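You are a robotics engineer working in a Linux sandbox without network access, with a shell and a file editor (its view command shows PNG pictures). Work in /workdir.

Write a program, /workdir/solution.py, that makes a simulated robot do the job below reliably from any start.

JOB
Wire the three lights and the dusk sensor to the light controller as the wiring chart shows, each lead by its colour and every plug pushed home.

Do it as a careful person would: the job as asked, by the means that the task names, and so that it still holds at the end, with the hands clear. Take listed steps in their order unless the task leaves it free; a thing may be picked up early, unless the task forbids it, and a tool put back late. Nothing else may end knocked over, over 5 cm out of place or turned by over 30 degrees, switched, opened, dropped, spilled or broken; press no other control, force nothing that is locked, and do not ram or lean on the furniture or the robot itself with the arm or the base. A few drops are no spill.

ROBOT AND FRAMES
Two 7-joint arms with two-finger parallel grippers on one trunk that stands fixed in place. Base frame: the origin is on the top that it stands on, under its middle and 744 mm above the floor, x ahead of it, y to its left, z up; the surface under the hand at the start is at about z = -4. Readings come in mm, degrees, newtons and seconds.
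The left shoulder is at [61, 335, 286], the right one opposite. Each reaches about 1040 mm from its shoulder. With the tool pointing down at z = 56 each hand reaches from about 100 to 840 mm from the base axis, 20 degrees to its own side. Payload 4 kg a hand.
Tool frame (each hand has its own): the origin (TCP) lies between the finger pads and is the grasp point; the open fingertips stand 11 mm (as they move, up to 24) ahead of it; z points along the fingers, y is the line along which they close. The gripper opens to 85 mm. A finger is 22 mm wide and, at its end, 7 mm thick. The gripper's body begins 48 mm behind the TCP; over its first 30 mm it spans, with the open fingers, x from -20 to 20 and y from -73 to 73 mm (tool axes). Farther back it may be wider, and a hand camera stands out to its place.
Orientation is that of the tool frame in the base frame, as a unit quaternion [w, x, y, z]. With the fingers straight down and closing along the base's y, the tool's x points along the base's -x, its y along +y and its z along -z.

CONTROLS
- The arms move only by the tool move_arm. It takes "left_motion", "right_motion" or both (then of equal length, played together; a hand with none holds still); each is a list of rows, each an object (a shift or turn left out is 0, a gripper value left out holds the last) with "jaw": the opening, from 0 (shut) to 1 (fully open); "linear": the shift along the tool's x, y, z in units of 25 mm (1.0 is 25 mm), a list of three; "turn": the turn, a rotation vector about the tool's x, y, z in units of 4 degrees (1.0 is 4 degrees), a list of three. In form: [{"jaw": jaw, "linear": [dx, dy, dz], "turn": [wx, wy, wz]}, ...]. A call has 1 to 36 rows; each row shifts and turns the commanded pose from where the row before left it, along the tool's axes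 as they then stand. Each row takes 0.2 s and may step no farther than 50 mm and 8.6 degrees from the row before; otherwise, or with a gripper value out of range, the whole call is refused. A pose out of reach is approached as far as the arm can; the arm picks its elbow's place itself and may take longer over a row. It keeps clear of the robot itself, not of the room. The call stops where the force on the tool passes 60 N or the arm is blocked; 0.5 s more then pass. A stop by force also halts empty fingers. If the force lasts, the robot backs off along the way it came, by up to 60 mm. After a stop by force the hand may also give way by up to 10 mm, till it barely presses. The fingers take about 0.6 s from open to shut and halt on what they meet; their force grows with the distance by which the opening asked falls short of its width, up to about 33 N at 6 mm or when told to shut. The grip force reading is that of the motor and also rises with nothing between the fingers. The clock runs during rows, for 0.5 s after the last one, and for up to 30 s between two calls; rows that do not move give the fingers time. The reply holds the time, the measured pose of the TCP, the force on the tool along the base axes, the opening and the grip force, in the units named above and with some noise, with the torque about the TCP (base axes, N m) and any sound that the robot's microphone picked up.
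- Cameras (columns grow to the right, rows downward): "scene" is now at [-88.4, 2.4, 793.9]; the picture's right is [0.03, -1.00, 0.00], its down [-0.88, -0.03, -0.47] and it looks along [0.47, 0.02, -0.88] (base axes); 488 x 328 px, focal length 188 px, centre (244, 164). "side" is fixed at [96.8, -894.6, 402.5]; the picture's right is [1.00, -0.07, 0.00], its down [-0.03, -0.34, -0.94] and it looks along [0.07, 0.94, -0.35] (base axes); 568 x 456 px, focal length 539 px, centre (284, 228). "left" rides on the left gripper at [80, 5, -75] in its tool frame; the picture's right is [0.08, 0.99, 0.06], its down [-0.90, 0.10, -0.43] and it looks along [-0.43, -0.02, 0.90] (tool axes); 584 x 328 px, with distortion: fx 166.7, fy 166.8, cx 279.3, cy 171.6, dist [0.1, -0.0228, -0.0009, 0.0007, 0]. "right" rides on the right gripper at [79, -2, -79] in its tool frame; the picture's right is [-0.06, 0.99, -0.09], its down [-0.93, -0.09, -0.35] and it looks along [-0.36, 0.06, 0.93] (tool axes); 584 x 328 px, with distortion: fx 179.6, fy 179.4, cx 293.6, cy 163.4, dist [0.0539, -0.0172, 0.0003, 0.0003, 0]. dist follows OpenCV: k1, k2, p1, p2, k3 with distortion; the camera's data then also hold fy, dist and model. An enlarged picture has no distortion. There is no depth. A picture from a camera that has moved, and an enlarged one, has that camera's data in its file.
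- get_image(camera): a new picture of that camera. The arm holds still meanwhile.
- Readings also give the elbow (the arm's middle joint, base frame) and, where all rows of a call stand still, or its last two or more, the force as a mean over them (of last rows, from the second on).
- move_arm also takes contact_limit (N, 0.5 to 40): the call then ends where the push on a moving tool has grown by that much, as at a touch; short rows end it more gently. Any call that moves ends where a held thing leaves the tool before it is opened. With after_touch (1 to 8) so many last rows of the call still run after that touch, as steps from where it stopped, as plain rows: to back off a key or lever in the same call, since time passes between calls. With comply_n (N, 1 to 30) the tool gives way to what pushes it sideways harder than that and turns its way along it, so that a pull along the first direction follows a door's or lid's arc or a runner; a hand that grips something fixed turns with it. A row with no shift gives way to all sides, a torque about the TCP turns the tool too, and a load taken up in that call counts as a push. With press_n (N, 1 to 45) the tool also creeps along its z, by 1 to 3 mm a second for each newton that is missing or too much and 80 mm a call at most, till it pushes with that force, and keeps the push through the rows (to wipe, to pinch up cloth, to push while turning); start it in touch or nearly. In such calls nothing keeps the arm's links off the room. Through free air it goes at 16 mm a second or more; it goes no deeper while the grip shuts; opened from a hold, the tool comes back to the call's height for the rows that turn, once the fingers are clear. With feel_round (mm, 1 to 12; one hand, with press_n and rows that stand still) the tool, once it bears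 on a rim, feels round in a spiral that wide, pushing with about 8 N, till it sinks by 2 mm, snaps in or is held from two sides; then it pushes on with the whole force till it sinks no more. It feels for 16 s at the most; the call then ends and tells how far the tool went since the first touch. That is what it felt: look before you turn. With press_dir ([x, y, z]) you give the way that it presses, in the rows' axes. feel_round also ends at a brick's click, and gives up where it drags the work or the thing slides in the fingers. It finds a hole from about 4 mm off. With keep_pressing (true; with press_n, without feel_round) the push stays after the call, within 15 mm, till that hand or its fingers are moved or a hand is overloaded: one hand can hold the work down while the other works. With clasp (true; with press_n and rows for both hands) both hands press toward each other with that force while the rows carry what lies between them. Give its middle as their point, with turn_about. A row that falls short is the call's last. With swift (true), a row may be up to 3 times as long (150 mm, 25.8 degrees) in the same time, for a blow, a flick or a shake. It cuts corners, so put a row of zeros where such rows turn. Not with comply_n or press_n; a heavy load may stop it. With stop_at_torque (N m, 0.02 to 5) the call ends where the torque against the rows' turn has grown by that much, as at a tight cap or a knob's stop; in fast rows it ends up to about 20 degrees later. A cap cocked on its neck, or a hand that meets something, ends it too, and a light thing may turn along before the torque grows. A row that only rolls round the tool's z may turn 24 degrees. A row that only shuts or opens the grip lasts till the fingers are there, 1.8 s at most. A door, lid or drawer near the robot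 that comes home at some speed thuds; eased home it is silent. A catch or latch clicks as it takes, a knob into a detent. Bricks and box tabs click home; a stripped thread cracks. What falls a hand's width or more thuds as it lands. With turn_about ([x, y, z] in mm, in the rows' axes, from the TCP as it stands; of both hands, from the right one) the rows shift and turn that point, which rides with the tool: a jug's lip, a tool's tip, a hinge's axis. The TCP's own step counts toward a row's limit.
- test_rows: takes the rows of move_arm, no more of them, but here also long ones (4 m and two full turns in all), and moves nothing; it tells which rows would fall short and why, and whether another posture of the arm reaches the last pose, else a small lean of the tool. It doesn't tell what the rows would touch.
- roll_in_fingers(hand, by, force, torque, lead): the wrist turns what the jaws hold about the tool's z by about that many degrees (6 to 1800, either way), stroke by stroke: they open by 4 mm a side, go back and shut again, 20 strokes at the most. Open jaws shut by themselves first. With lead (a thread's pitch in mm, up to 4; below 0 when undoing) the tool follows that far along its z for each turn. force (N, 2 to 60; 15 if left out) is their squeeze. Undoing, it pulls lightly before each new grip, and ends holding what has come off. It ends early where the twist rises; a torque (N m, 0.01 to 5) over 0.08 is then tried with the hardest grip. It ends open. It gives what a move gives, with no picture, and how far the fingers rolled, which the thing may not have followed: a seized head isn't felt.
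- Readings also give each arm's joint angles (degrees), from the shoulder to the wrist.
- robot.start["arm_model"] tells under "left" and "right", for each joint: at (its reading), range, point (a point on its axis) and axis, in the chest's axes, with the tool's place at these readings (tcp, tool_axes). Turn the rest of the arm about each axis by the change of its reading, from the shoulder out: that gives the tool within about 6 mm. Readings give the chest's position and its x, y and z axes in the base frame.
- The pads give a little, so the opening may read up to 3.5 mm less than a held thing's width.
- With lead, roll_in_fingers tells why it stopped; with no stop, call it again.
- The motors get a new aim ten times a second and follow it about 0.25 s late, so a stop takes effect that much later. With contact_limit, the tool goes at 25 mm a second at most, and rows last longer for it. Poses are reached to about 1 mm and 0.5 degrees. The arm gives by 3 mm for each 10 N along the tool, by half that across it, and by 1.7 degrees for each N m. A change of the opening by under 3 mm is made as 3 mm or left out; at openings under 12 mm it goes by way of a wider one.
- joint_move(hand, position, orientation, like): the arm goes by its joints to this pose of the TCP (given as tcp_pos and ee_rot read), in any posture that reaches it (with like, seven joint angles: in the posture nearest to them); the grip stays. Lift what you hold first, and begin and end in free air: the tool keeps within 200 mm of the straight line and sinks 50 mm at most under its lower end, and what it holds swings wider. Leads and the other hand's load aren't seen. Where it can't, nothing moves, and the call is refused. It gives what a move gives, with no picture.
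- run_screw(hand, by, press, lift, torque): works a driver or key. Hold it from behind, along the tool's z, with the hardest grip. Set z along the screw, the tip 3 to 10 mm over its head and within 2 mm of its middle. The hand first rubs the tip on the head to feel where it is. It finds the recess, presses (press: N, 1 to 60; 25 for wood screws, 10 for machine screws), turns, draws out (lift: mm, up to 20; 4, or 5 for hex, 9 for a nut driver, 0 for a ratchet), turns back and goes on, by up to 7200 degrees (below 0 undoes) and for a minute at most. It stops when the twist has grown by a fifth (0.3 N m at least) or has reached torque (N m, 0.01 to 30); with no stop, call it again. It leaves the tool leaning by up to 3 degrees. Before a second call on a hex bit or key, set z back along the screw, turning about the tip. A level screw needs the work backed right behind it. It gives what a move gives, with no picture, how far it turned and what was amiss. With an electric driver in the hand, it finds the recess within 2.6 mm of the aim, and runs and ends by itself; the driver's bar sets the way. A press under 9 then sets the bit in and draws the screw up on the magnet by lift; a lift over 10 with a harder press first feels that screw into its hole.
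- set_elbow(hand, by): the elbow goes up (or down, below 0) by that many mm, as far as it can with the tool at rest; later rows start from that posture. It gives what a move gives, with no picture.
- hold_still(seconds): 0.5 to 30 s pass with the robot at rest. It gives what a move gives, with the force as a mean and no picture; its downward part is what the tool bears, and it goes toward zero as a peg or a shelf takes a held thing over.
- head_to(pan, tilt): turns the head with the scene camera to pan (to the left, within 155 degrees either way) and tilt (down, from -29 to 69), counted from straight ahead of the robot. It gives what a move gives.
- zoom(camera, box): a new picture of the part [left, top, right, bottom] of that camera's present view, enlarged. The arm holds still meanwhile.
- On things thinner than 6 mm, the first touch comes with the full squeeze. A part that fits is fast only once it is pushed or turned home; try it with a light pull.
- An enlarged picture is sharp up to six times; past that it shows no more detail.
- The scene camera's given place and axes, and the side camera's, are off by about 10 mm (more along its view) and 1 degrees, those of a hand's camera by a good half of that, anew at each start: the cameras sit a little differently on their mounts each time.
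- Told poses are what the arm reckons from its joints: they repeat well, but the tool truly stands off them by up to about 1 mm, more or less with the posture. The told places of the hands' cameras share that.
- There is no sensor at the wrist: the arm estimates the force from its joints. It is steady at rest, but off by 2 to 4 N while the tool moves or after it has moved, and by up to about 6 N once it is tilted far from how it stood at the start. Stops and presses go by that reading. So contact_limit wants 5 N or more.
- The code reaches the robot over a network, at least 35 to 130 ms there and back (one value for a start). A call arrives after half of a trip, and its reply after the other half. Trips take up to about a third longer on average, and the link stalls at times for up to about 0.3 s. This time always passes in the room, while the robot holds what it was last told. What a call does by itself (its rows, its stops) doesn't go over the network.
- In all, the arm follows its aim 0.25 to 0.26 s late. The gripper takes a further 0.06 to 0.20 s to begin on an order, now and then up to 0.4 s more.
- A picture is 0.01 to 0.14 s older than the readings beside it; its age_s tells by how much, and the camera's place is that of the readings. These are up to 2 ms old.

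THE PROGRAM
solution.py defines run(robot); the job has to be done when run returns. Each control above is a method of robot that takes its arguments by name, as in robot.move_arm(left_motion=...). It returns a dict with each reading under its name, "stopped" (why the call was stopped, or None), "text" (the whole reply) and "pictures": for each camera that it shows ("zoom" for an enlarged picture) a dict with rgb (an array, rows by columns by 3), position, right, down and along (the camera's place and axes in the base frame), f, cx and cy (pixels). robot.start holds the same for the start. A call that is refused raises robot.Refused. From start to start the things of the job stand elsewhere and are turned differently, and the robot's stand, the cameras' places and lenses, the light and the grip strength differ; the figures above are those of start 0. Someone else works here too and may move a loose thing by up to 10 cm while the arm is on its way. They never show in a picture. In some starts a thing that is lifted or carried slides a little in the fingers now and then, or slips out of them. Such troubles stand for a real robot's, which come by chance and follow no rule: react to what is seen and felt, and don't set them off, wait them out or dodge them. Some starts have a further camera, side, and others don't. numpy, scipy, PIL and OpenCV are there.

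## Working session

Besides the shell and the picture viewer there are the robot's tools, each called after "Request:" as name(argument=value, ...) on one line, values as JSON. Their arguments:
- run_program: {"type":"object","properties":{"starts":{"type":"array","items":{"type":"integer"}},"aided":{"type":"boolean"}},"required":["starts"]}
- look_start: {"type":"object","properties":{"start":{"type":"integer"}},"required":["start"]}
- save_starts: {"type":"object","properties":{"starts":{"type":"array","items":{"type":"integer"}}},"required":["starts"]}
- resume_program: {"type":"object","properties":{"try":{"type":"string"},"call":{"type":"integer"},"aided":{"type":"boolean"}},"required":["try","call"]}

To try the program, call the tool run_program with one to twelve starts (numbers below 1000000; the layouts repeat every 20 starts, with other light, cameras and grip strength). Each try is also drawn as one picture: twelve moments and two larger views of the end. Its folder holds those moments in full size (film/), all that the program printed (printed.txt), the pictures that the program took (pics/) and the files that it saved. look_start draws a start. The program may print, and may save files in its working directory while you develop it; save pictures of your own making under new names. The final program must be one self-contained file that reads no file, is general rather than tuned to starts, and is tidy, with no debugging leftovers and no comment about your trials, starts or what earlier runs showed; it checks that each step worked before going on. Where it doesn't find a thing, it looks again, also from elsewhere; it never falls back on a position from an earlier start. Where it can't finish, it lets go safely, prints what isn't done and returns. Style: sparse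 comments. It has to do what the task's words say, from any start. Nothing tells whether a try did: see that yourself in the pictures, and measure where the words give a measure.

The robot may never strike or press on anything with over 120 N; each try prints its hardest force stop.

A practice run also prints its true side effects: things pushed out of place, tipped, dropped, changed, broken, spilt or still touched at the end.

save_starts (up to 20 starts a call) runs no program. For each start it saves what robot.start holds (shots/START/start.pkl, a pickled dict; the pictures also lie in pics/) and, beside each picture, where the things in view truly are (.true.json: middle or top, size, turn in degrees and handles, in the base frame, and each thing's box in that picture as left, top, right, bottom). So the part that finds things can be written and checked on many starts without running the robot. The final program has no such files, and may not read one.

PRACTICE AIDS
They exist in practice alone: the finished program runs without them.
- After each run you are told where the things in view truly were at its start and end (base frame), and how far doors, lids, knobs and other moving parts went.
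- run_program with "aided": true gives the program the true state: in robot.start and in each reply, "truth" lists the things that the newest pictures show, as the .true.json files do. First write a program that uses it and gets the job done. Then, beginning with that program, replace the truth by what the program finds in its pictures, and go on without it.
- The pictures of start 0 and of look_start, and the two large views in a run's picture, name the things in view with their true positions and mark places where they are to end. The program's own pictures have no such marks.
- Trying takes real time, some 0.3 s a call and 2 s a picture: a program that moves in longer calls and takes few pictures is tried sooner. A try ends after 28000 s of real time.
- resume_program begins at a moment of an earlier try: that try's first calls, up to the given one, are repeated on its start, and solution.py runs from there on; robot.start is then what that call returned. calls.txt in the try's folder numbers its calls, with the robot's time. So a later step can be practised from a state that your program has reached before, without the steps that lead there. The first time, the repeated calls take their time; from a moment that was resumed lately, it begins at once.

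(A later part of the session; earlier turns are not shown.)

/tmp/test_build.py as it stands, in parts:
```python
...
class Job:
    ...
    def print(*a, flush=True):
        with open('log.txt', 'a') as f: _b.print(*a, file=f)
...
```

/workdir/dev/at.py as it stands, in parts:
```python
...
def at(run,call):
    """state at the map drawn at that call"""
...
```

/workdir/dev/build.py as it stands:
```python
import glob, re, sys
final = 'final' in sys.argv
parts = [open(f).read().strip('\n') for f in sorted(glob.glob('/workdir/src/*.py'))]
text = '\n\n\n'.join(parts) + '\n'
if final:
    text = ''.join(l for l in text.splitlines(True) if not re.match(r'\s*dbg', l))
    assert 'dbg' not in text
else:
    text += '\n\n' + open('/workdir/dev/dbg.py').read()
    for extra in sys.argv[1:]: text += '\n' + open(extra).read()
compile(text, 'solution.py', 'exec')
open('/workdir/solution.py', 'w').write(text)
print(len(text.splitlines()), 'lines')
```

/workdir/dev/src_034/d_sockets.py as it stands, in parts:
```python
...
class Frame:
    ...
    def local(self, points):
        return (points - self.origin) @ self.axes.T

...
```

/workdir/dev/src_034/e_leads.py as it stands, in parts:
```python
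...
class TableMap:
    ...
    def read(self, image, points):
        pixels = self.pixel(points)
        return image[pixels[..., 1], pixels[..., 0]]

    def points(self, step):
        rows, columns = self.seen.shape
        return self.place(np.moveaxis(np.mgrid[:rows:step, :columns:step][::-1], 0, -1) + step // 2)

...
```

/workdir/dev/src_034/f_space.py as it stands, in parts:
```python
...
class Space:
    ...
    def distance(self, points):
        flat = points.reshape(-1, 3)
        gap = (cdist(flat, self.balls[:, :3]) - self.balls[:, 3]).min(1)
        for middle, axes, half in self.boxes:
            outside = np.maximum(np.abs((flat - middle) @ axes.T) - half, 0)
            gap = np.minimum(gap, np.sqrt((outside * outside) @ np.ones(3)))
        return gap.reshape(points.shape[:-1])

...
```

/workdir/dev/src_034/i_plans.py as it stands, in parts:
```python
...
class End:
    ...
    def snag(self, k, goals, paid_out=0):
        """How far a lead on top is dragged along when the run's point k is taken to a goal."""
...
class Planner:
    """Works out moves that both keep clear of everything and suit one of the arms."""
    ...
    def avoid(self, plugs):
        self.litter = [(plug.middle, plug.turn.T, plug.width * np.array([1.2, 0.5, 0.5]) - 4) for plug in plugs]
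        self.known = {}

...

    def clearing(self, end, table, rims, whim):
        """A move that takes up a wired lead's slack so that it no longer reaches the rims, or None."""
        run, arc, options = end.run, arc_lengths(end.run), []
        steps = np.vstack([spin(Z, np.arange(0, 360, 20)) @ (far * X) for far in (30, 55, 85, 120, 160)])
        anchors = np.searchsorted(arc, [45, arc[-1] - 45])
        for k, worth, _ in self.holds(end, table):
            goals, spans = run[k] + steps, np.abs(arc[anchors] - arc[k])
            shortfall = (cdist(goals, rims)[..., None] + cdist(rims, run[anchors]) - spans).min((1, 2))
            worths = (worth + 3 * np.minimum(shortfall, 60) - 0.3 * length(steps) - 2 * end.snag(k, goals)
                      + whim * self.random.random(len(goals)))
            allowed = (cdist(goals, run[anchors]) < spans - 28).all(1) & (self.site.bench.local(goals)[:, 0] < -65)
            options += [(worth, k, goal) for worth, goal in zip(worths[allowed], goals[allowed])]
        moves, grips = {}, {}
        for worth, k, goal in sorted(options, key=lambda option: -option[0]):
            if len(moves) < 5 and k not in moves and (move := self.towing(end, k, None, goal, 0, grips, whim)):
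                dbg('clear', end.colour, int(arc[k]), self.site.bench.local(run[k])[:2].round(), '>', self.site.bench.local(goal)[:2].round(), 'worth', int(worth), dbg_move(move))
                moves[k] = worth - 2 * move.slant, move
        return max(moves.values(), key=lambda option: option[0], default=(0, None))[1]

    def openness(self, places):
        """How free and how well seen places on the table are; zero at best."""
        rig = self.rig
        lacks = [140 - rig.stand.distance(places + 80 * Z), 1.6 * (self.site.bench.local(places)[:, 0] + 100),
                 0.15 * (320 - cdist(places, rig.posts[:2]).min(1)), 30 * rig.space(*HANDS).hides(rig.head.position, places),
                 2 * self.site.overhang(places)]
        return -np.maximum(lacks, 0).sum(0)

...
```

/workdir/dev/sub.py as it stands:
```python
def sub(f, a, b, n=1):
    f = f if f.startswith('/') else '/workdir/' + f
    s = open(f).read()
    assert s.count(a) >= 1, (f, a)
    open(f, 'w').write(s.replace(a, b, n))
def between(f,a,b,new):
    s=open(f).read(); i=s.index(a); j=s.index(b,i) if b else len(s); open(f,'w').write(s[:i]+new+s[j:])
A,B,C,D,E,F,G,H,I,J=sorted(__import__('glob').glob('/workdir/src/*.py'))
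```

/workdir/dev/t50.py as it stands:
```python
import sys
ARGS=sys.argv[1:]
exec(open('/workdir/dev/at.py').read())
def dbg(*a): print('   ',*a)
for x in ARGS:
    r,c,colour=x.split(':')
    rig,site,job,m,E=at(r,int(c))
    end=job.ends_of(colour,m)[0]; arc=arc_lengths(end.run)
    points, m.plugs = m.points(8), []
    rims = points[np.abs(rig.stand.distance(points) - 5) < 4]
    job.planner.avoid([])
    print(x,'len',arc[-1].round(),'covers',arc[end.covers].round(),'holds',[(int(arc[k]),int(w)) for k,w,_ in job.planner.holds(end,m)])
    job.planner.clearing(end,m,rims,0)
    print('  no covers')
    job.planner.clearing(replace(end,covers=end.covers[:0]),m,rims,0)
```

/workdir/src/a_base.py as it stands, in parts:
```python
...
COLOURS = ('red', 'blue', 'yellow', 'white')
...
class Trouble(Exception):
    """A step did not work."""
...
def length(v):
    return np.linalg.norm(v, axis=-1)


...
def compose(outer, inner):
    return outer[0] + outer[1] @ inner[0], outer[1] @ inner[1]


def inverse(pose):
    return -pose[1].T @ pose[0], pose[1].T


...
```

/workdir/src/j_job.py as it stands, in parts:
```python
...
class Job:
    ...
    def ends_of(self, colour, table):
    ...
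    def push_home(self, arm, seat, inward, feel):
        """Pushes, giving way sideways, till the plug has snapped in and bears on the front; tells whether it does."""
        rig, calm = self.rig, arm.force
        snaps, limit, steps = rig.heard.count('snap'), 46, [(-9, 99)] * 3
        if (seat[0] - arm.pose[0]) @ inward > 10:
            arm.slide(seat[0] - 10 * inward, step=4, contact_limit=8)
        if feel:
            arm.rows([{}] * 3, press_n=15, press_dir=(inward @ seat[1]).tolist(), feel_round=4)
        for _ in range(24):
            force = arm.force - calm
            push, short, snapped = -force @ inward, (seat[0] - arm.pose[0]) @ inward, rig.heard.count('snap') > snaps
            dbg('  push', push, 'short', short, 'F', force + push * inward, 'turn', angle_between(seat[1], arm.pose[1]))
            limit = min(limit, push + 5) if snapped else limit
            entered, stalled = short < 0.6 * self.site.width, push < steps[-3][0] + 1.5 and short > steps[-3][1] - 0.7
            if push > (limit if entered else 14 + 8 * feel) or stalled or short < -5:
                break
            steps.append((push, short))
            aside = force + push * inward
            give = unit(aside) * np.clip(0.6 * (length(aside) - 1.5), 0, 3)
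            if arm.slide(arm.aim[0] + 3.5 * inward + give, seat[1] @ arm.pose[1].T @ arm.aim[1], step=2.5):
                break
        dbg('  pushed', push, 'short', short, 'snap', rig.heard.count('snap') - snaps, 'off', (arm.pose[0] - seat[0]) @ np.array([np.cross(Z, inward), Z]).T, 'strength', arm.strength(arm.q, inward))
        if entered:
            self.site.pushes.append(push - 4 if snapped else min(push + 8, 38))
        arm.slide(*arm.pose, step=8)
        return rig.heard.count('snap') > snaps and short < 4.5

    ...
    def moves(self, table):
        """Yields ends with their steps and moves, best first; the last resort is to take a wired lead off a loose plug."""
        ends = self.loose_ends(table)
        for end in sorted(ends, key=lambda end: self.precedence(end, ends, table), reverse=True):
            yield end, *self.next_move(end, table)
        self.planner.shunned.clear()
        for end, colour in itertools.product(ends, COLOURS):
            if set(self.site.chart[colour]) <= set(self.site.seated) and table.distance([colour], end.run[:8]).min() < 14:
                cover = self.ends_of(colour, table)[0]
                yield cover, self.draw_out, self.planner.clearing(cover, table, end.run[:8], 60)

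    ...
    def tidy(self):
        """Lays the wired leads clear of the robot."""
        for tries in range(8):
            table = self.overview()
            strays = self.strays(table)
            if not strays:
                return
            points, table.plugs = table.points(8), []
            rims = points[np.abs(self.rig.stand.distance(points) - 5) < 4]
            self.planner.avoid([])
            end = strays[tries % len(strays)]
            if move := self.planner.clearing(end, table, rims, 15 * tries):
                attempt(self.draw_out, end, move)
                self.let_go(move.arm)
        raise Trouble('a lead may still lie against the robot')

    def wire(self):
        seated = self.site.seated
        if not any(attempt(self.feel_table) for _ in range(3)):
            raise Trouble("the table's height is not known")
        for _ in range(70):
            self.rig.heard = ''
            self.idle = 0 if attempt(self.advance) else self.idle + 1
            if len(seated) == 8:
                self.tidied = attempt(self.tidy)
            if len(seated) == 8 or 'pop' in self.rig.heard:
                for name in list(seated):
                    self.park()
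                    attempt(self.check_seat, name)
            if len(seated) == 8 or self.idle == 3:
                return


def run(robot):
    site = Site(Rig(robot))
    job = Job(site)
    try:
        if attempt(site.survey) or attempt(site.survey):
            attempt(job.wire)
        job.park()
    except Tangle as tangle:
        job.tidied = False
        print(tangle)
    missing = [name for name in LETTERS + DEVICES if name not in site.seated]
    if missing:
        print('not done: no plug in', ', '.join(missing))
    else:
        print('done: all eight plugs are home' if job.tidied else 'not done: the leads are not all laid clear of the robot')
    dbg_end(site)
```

```bash
cd /workdir && python3 - <<'EOF'
exec(open('dev/sub.py').read())
between(I, "            shortfall = (cdist(goals, rims)", "            options += [(worth, k, goal)", """            direct, detour = cdist(goals, run[anchors]), (cdist(goals, rims)[..., None] + cdist(rims, run[anchors])).min(1)
            shortfall, berth = (detour - spans).min(1), np.sqrt(np.abs(detour ** 2 - direct ** 2)).min(1) / 2
            worths = (worth + 3 * np.minimum(shortfall, 60) + 4 * np.minimum(berth, 45) - 0.3 * length(steps)
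                      - 2 * end.snag(k, goals) + whim * self.random.random(len(goals)))
            allowed = (direct < spans - 28).all(1) & (self.site.bench.local(goals)[:, 0] < -65)
""")
sub(J, """        for end, colour in itertools.product(ends, COLOURS):
            if set(""", """        for end, colour in itertools.product(ends if self.idle else [], COLOURS):
            if set(""")
sub(J, "if len(seated) == 8 or self.idle == 3:", "if len(seated) == 8 or self.idle == 4:")
EOF
python3 dev/build.py >/dev/null; sed -i '/no covers/,$d' dev/t50.py; python3 dev/t50.py 037_start597:1170:yellow 037_start597:1429:yellow 037_start597:1204:white 2>&1 | tail -30; grep -H '\] clear' runs/0{31,32,37}*/log.txt | awk '{print $1,$4}' | sed 's/runs.//; s/.log.txt:./:/; s/ /:/' | uniq | tr '\n' ' '
```

```text
037_start597:1170:yellow len 632.0 covers [196. 432. 540.] holds [(151, 90), (164, 90), (348, 40), (361, 64), (374, 81), (386, 81), (398, 62), (464, 71), (478, 64)]
    clear yellow 464 [-122.   -1.] > [-95.  47.] worth 142 l t0 l0 r0 c20 n7 h70
    clear yellow 478 [-110.    5.] > [-83.  53.] worth 129 l t0 l0 r0 c20 n7 h70
    clear yellow 386 [-176.  -48.] > [-199.  -68.] worth -18 l t-16F l0 r0 c23 n6 h72
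    clear yellow 374 [-176.  -60.] > [-218.  -96.] worth -30 l t-16F l-6 r-0 c30 n7 h74
    clear yellow 398 [-176.  -36.] > [-91. -35.] worth -32 l t-16 l0 r0 c22 n7 h72
037_start597:1429:yellow len 599.0 covers [428. 490.] holds [(150, 90), (163, 90), (175, 90), (188, 90), (348, 45), (361, 66), (374, 85), (387, 90), (400, 85)]
    clear yellow 387 [-167.  -42.] > [-82. -41.] worth 19 l t-16 l0 r0 c32 n7 h72
    clear yellow 374 [-162.  -54.] > [-77. -53.] worth 16 l t-16F l0 r0 c22 n7 h72
    clear yellow 400 [-172.  -30.] > [-87. -29.] worth 15 l t-16 l0 r0 c25 n7 h72
    clear yellow 188 [-114. -228.] > [ -92. -346.] worth -38 r t43 l0 r0 c38 n8 h71
    clear yellow 175 [-111. -240.] > [ -89. -358.] worth -45 r t43 l0 r0 c36 n8 h71
037_start597:1204:white len 655.0 covers [462.] holds [(275, 47), (287, 52), (299, 75), (311, 90), (323, 75), (391, 60), (405, 84), (418, 52), (484, 47), (499, 78)]
    clear white 405 [-125.   25.] > [-83. 100.] worth 168 l t0 l0 r0 c18 n7 h70
    clear white 391 [-137.   17.] > [-95.  91.] worth 157 l t0 l0 r0 c18 n7 h70
    clear white 418 [-113.   30.] > [-104.   84.] worth 53 l t0 l0 r0 c18 n7 h70
    clear white 323 [-155.  -45.] > [-113.   29.] worth -47 l t-16F l0 r0 c25 n7 h72
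    clear white 311 [-155.  -57.] > [-113.   17.] worth -112 l t-16F l0 r0 c26 n7 h72
031_start301:902:red 031_start306:1182:yellow 031_start309:806:blue 031_start377:2115:yellow 031_start377:2175:yellow 031_start377:2207:yellow 031_start377:2248:yellow 031_start377:2280:yellow 031_start377:2313:yellow 031_start377:2346:yellow 031_start377:2379:yellow 032_start302:821:red 032_start305:1495:blue 032_start305:1535:yellow 032_start307:781:yellow 032_start308:533:yellow 032_start311:724:white 032_start312:728:yellow 032_start313:1093:red 032_start397:1863:white 032_start397:1890:white 032_start397:1936:white 032_start397:2347:white 032_start397:2437:white 032_start397:2473:white 032_start397:2509:white 032_start417:1217:yellow 032_start417:1271:yellow 032_start417:1322:yellow 032_start417:1373:yellow 032_start417:1425:yellow 032_start417:1477:yellow 032_start417:1526:yellow 032_start417:1577:yellow 032_start437:1117:yellow 032_start437:1169:yellow 037_start537:1372:red 037_start537:1412:white 037_start537:1443:white 037_start537:1476:white 037_start537:1509:white 037_start537:1540:white 037_start537:1571:white 037_start538:1691:blue 037_start557:1488:white 037_start557:1567:blue 037_start557:1818:white 037_start557:1847:white 037_start557:1876:white 037_start557:1905:white 037_start557:1934:white 037_start557:2053:white 037_start557:2081:white 037_start557:2109:white 037_start557:2129:white 037_start557:2156:white 037_start557:2183:white 037_start557:2210:white 037_start557:2237:white 037_start557:2264:white 037_start557:2291:white 037_start557:2319:white 037_start557:2347:white 037_start557:2376:white 037_start557:2403:white 037_start557:2431:white 037_start557:2458:white 037_start557:2547:white 037_start557:2576:white 037_start557:2602:white 037_start577:872:yellow 037_start577:909:white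 037_start577:944:yellow 037_start577:980:white 037_start577:1017:yellow 037_start577:1059:yellow 037_start577:1095:yellow 037_start577:1130:yellow 037_start597:1170:yellow 037_start597:1204:white 037_start597:1238:yellow 037_start597:1284:white 037_start597:1323:yellow 037_start597:1370:white 037_start597:1429:yellow 037_start597:1474:white 
```

```bash
cd /workdir && cat > dev/t51.py <<'EOF'
import sys
ARGS=sys.argv[1:]
exec(open('/workdir/dev/at.py').read())
def dbg(*a): pass
import textwrap
s=open('/workdir/dev/src_034/i_plans.py').read(); i=s.index('    def clearing'); j=s.index('    def openness')
exec(textwrap.dedent(s[i:j]).replace('def clearing','def old_clearing'))
for x in ARGS:
    r,c,colour=x.split(':')
    rig,site,job,m,E=at(r,int(c))
    end=job.ends_of(colour,m)[0]
    points, m.plugs = m.points(8), []
    rims = points[np.abs(rig.stand.distance(points) - 5) < 4]
    job.planner.avoid([])
    out=[]
    for f in (old_clearing, Planner.clearing):
        mv=f(job.planner,end,m,rims,0)
        out.append(mv and (site.bench.local(mv.spot)[:2].round().tolist(), site.bench.local(compose(mv.poses[-2],inverse(mv.grip))[0])[:2].round().tolist()))
    print(x,'same' if out[0]==out[1] else out)
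EOF
python3 dev/t51.py 031_start301:902:red 031_start306:1182:yellow 031_start309:806:blue 032_start302:821:red 032_start305:1495:blue 032_start305:1535:yellow 032_start307:781:yellow 032_start308:533:yellow 032_start311:724:white 032_start312:728:yellow 032_start313:1093:red 037_start538:1691:blue 037_start577:872:yellow 037_start537:1412:white 032_start417:1217:yellow 031_start377:2115:yellow 2>&1 | tail -20
```

```text
031_start301:902:red same
031_start306:1182:yellow same
031_start309:806:blue same
032_start302:821:red same
032_start305:1495:blue same
032_start305:1535:yellow same
032_start307:781:yellow same
032_start308:533:yellow same
032_start311:724:white same
032_start312:728:yellow same
032_start313:1093:red same
037_start538:1691:blue same
037_start577:872:yellow same
037_start537:1412:white same
032_start417:1217:yellow [([-161.0, -42.0], [-176.0, -68.0]), ([-161.0, -54.0], [-76.0, -53.0])]
031_start377:2115:yellow same
```

```bash
cd /workdir && grep -l "stops so far" runs/0{24,28,29,31,32,37}*/log.txt; grep -n -m1 -B6 -A3 "stops so far" runs/037_start557/log.txt | sed 's/  */ /g' | cut -c1-260; grep -h "pushed" runs/0{28,29,31,32,37}*/log.txt | awk '{for(i=1;i<=NF;i++) if($i=="pushed") print int($(i+1)/4)*4}' | sort -n | uniq -c | tr '\n' ';'
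```

```text
runs/024_start241/log.txt
runs/024_start243/log.txt
runs/024_start257/log.txt
runs/028_start269/log.txt
runs/028_start276/log.txt
runs/028_start277/log.txt
runs/029_start293/log.txt
runs/029_start296/log.txt
runs/029_start297/log.txt
runs/029_start337/log.txt
runs/031_start300/log.txt
runs/031_start301/log.txt
runs/031_start303/log.txt
runs/031_start304/log.txt
runs/031_start306/log.txt
runs/031_start377/log.txt
runs/032_start305/log.txt
runs/032_start307/log.txt
runs/032_start310/log.txt
runs/032_start457/log.txt
runs/037_start538/log.txt
runs/037_start557/log.txt
runs/037_start597/log.txt
382-[898 1600s] push 12.74 short 8.75 F [0. 2.6 1.1] turn 0.39
383-[899 1601s] push 14.91 short 8.65 F [0. 0.8 1.1] turn 0.81
384-[900 1602s] push 16.71 short 8.85 F [0. 0.9 0.2] turn 0.24
385-[901 1603s] push 19.62 short 8.75 F [0. 1.4 0.5] turn 0.49
386-[902 1604s] push 23.14 short 8.75 F [0. 2.5 1.5] turn 0.54
387-[903 1605s] push 25.64 short 8.85 F [0. 2.5 0.9] turn 0.31
388:[904 1607s] > move_arm stopped in row 2 (left hand): the arm was blocked; the commanded pose is now the measured one ['stops so far: 1', 'stopped in row 2 (left hand): the arm was blocked; the commanded pose is now the measured one']
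389-[904 1607s] pushed 25.64 short 8.85 snap 0 off [-2.1 -4.4] strength 38.56
390-[905 1607s] > move_arm None ['stops so far: 1']
391-[906 1608s] > move_arm None ['stops so far: 1']
      1 0;      1 4;      9 8;     45 12;     83 16;     71 20;     95 24;     73 28;     53 32;     32 36;     20 40;     11 44;      5 48;      2 52;
```

```bash
cd /workdir && python3 - <<'EOF'
exec(open('dev/sub.py').read())
sub(J, """            steps.append((push, short))
""", """            advance = np.clip(3.5 * (52 - push) / max(push - steps[-1][0], 1), 1, 3.5)
            steps.append((push, short))
""")
sub(J, "arm.aim[0] + 3.5 * inward + give", "arm.aim[0] + advance * inward + give")
sub(J, "'not done: the leads are not all laid clear of the robot'", "'not done: a lead may still touch the robot'")
sub(J, "raise Trouble('a lead may still lie against the robot')", "raise Trouble('the leads could not all be laid well clear of the robot')")
EOF
python3 dev/build.py
```

```text
2361 lines
```

Request:
run_program(starts=[617,637,657,677])

```text
start 617: the program ran to its end; ended at 4469 s after 2516 calls; force stops 1, the hardest at 69 N; side effects: dl yellow lead is still touched; picture: runs/038_start617/film.png
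truly, at the start (base frame, mm): red lead middle [159.0, -102.0, 3.0]; red plug middle [191.0, 167.0, 7.0], turned -87.0 degrees; red plug middle [127.0, -371.0, 7.0], turned -154.0 degrees; blue lead middle [9.0, -295.0, 2.0]; blue plug middle [111.0, -73.0, 7.0], turned -132.0 degrees; blue plug middle [80.0, -520.0, 7.0], turned -51.0 degrees; yellow lead middle [182.0, -40.0, 2.0]; yellow plug middle [158.0, 232.0, 7.0], turned -96.0 degrees; yellow plug middle [171.0, -309.0, 7.0], turned -116.0 degrees; white lead middle [158.0, -182.0, 2.0]; white plug middle [126.0, 88.0, 7.0], turned 175.0 degrees; white plug middle [180.0, -453.0, 7.0], turned -77.0 degrees; wiring chart middle [502.0, -221.0, 125.0], turned -92.0 degrees
truly, at the end (base frame, mm): red lead middle [118.0, -95.0, 22.0]; red plug middle [227.0, 30.0, 38.0], turned -37.0 degrees; red plug middle [226.0, -94.0, 37.0], turned 74.0 degrees; blue lead middle [135.0, 49.0, 21.0]; blue plug middle [230.0, 150.0, 38.0], turned -92.0 degrees; blue plug middle [225.0, -143.0, 37.0], turned 85.0 degrees; yellow lead middle [144.0, -305.0, 18.0]; yellow plug middle [225.0, -195.0, 37.0], turned -85.0 degrees; yellow plug middle [220.0, -489.0, 37.0], turned 89.0 degrees; white lead middle [150.0, -217.0, 12.0]; white plug middle [224.0, -246.0, 38.0], turned -86.0 degrees; white plug middle [222.0, -369.0, 38.0], turned 89.0 degrees
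SEATED 8 calls 2509

start 637: the program ran to its end; ended at 2191 s after 1227 calls; force stops 0; side effects: dl yellow lead is still touched; picture: runs/038_start637/film.png
truly, at the start (base frame, mm): red lead middle [159.0, -103.0, 3.0]; red plug middle [191.0, 164.0, 7.0], turned -93.0 degrees; red plug middle [128.0, -371.0, 7.0], turned -145.0 degrees; blue lead middle [9.0, -295.0, 2.0]; blue plug middle [111.0, -73.0, 7.0], turned -133.0 degrees; blue plug middle [80.0, -520.0, 7.0], turned -53.0 degrees; yellow lead middle [183.0, -40.0, 2.0]; yellow plug middle [159.0, 232.0, 7.0], turned -21.0 degrees; yellow plug middle [173.0, -309.0, 9.0], turned 166.0 degrees; white lead middle [158.0, -183.0, 2.0]; white plug middle [132.0, 88.0, 7.0], turned 156.0 degrees; white plug middle [180.0, -453.0, 7.0], turned -85.0 degrees; wiring chart middle [502.0, -221.0, 125.0], turned -92.0 degrees
truly, at the end (base frame, mm): red lead middle [158.0, 51.0, 13.0]; red plug middle [227.0, 31.0, 38.0], turned -63.0 degrees; red plug middle [226.0, -94.0, 38.0], turned -96.0 degrees; blue lead middle [151.0, 47.0, 16.0]; blue plug middle [230.0, 150.0, 38.0], turned 86.0 degrees; blue plug middle [225.0, -144.0, 37.0], turned 89.0 degrees; yellow lead middle [116.0, -377.0, 16.0]; yellow plug middle [224.0, -195.0, 38.0], turned -91.0 degrees; yellow plug middle [220.0, -490.0, 38.0], turned -90.0 degrees; white lead middle [149.0, -210.0, 20.0]; white plug middle [224.0, -246.0, 38.0], turned -89.0 degrees; white plug middle [222.0, -369.0, 38.0], turned 86.0 degrees
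SEATED 8 calls 1227

start 657: the program ran to its end; ended at 1572 s after 1006 calls; force stops 0; side effects: dl yellow lead b is still touched; dl red lead is still touched; dl blue lead is still touched; picture: runs/038_start657/film.png
truly, at the start (base frame, mm): red lead middle [161.0, -101.0, 3.0]; red plug middle [192.0, 169.0, 7.0], turned -98.0 degrees; red plug middle [128.0, -371.0, 7.0], turned 148.0 degrees; blue lead middle [9.0, -295.0, 2.0]; blue plug middle [111.0, -72.0, 7.0], turned -135.0 degrees; blue plug middle [80.0, -520.0, 7.0], turned -49.0 degrees; yellow lead middle [184.0, -41.0, 2.0]; yellow plug middle [159.0, 230.0, 7.0], turned -23.0 degrees; yellow plug middle [176.0, -309.0, 9.0], turned 167.0 degrees; white lead middle [158.0, -182.0, 2.0]; white plug middle [117.0, 88.0, 7.0], turned 136.0 degrees; white plug middle [180.0, -453.0, 7.0], turned 99.0 degrees; wiring chart middle [502.0, -220.0, 125.0], turned -92.0 degrees
truly, at the end (base frame, mm): red lead middle [93.0, -38.0, 26.0]; red plug middle [228.0, 30.0, 38.0], turned 82.0 degrees; red plug middle [226.0, -93.0, 38.0], turned 89.0 degrees; blue lead middle [169.0, 70.0, 57.0]; blue plug middle [229.0, 152.0, 39.0], turned 90.0 degrees; blue plug middle [225.0, -143.0, 37.0], turned 99.0 degrees; yellow lead middle [144.0, -1.0, 6.0]; yellow plug middle [171.0, 272.0, 7.0], turned -6.0 degrees; yellow plug middle [94.0, -269.0, 7.0], turned 168.0 degrees; white lead middle [105.0, -253.0, 13.0]; white plug middle [224.0, -246.0, 38.0], turned -89.0 degrees; white plug middle [222.0, -369.0, 37.0], turned 90.0 degrees; lamp carton middle [501.0, 325.0, 41.0], turned -97.0 degrees
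SEATED 6 calls 1003

start 677: the program ran to its end; ended at 3061 s after 1842 calls; force stops 0; side effects: dl yellow lead is still touched; picture: runs/038_start677/film.png
truly, at the start (base frame, mm): red lead middle [159.0, -100.0, 3.0]; red plug middle [192.0, 170.0, 7.0], turned -75.0 degrees; red plug middle [128.0, -370.0, 7.0], turned 157.0 degrees; blue lead middle [9.0, -295.0, 2.0]; blue plug middle [111.0, -72.0, 7.0], turned -132.0 degrees; blue plug middle [80.0, -521.0, 7.0], turned -42.0 degrees; yellow lead middle [182.0, -39.0, 2.0]; yellow plug middle [158.0, 233.0, 7.0], turned -87.0 degrees; yellow plug middle [169.0, -307.0, 7.0], turned -104.0 degrees; white lead middle [159.0, -182.0, 2.0]; white plug middle [117.0, 86.0, 7.0], turned 157.0 degrees; white plug middle [180.0, -453.0, 7.0], turned -62.0 degrees; wiring chart middle [502.0, -221.0, 125.0], turned -92.0 degrees
truly, at the end (base frame, mm): red lead middle [116.0, -67.0, 24.0]; red plug middle [228.0, 30.0, 38.0], turned -83.0 degrees; red plug middle [226.0, -94.0, 38.0], turned 92.0 degrees; blue lead middle [131.0, -16.0, 29.0]; blue plug middle [229.0, 150.0, 38.0], turned -80.0 degrees; blue plug middle [225.0, -144.0, 38.0], turned -92.0 degrees; yellow lead middle [115.0, -365.0, 12.0]; yellow plug middle [225.0, -195.0, 37.0], turned -86.0 degrees; yellow plug middle [220.0, -490.0, 38.0], turned -90.0 degrees; white lead middle [158.0, -214.0, 35.0]; white plug middle [224.0, -246.0, 38.0], turned -89.0 degrees; white plug middle [222.0, -369.0, 37.0], turned 89.0 degrees
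SEATED 8 calls 1842
```

```bash
cd /workdir; echo == 657; tail -45 runs/038_start657/log.txt | grep -v '> move_arm stopped in row' | sed 's/  */ /g' | cut -c1-110; for s in 617 637 677; do echo == $s; tac runs/038_start$s/log.txt | sed '/ is in /q' | tac | grep -e '^[a-z]' -e 'stray yellow' -e 'cord grip' -e '\] clear' | awk '!($3=="clear" && $1==last){print} {last=($3=="clear")?$1:""}' | sed 's/  */ /g; s/ [0-9]*s\]/]/; s/ n[0-9] h.*//' | cut -c1-80 | paste -sd'|'; done; grep -n -B4 "passed its limit" runs/038_start617/log.txt | sed 's/  */ /g' | cut -c1-170 | head -12
```

```text
== 657
[921 1476s] > move_arm None ['heard: snap']
[921 1476s] push 17.31 short 1.22 F [ 0. 0.6 -0.5] turn 0.32
[922 1477s] push 21.52 short 1.22 F [ 0. 1.2 -0.2] turn 0.39
[923 1478s] push 25.14 short 1.22 F [0. 2.9 0.8] turn 0.38
[923 1478s] pushed 25.14 short 1.22 snap 1 off [0.5 1.7] strength 48.71
white is in D
[930 1496s] hop off left [38.5 2.2 -7.7 76.5 14.8 73.2 71.9] [46.1 1.9 0.7 76.8 14.1 73.2 72.6] [-0.1 0.4 0.2]
[949 1514s] ends [('yellow', 'C', [-86.0, 346.0], 0.95, 0), ('yellow', 'SENSOR', [-116.0, -192.0], 0.83, 0)]
[949 1514s] rank yellow C 0 0 0.0 -333.89
[949 1514s] rank yellow SENSOR 0 0 0.0 132.39
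[949 1514s] snag SENSOR 0.0 False
[949 1514s] draw yellow SENSOR at 470 C [-95. 264.] > [-84. 434.] swing -1 worth -215 to [-148. -30.] then 123
[949 1514s] try yellow SENSOR draw r t0 l6 r-0 c47 n9 h72
[954 1529s] cord off [ 0. 0. -0.]
[960 1539s] cord grip 2.9 [ 0.8 -0.3 1.6] 1.43
the right hand was stopped: stopped in row 3 (right hand): the force on the tool changed by as much as was ask
[969 1554s] shake [171.2 213.6 87.2] [ 1.7 -4.7 -2.3] 30
[972 1555s] shake [171.9 213.2 89.1] [ 0.8 -4.7 0.1] 60
[975 1557s] shake [172.6 212.4 93.2] [ 0.3 -4.5 -2.7] 90
[978 1559s] shake [172.8 211.7 95.3] [ 0.3 -5.1 -3. ] -60
[981 1560s] shake [173.4 211.6 97.2] [ 2.2 -5.2 -1.4] -90
[984 1562s] shake [173.6 211.6 98.9] [ 2.3 -5.4 -4.4] -90
[987 1564s] shake [174. 211.2 102. ] [ 2. -4.5 -2.7] -90
[990 1565s] shake [173.6 210.3 103.2] [ 0.5 -3.5 -3.8] 60
[993 1567s] shake [173.6 210.6 103.9] [ 0.4 -5.4 -2.9] 120
[996 1568s] shake [174.4 210.4 104.4] [ 0.7 -5. -3.8] -45
[999 1570s] shake [174.3 209.6 106.4] [-0.1 -5.9 -4.4] 45
[1002 1571s] shake [175.2 209.1 108.8] [ 0.2 -3.9 -4.7] 0
a lead has caught on the right hand
not done: no plug in C, SENSOR
== 617
yellow is in C|[2152] stray yellow 113.36 113.36|[2162] clear blue 417 [-152. 270.] > [-111. 344.] worth 328 r t0F l-0 r0 c25|[2172] cord grip 2.0 [ 0.7 -0.4 -1. ] 1.15|[2199] stray yellow 113.36 113.36|[2207] clear white 266 [-127. -63.] > [-85. -27.] worth -482 l t-16 l0 r0 c26|[2217] cord grip 1.7 [0.8 1.5 4.5] 2.85|[2246] stray yellow 0.0 0.0|[2247] clear yellow 404 [-131. -33.] > [-80. -13.] worth 71 l t0 l-6 r0 c24|[2257] cord grip 2.3 [ 0.2 -0.4 1.2] 1.85|[2287] stray yellow 0.0 0.0|[2288] clear yellow 376 [-129. -42.] > [-99. -42.] worth 113 l t-16 l0 r0 c20|[2298] cord grip 1.7 [0.7 0.1 1.8] 1.75|[2335] stray yellow 0.0 0.0|[2336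] clear yellow 364 [-129. -54.] > [-74. -53.] worth 151 l t-16F l-6 r-0 c25|[2346] cord grip 2.3 [0.3 0.4 2.2] 1.75|[2383] stray yellow 0.0 0.0|[2384] clear yellow 376 [-125. -42.] > [-95. -42.] worth 177 l t-16 l0 r0 c26|[2394] cord grip 2.0 [1.1 0.6 1.1] 2.75|[2429] stray yellow 0.0 0.0|[2430] clear yellow 376 [-125. -42.] > [-95. -42.] worth 170 l t-16 l0 r0 c20|[2440] cord grip 2.0 [ 0.2 -0.3 2.5] 0.55|[2477] stray yellow 0.0 0.0|[2478] clear yellow 362 [-130. -57.] > [-75. -56.] worth 174 l t-16F l-6 r-0 c25|[2488] cord grip 2.0 [ 1.5 -0.8 0.5] 1.65|the leads could not all be laid well clear of the robot|not done: a lead may still touch the robot
== 637
white is in D|[1167] stray yellow 113.02 113.02|[1173] clear white 375 [-224. -33.] > [-103. 72.] worth 165 l t0 l-6 r0 c24|[1184] cord grip 2.3 [-0.3 -0.2 1.6] 0.65|[1212] stray yellow 113.02 113.02|done: all eight plugs are home
== 677
white is in D|[1741] stray yellow 113.77 113.77|[1746] clear red 303 [-200. 90.] > [-107. 14.] worth 268 l t16 l6 r0 c44|[1756] cord grip 2.0 [0.5 0.2 0.6] 3.96|[1782] stray yellow 113.77 113.77|[1787] clear white 373 [-187. -9.] > [-145. 65.] worth 146 l t0 l0 r0 c25|[1797] cord grip 2.9 [0.2 0.5 1.3] 0.66|[1827] stray yellow 113.77 113.77|done: all eight plugs are home
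532-[1362 2456s] draw yellow SENSOR at 0 P [-205. 74.] > [-189. 16.] swing 0 worth -303 to [-189. 16.] then 170 snag 0 l t0F l-24 r-0 c29 n7 h75 2
533-[1362 2456s] try yellow SENSOR draw l t0F l-24 r-0 c29 n7 h75
534-[1365 2483s] hover yellow score 0.97 fill 1.0 w 15.27 [0.1 0.3 2.8] [ 1.4 24.6 -8. ] true None
535-[1365 2483s] beside 1 2.74
536:[1370 2492s] > move_arm stopped in row 2 (left hand): the force on the tool passed its limit at 69 N (the readings are from after the stop); the commanded pose is now
```

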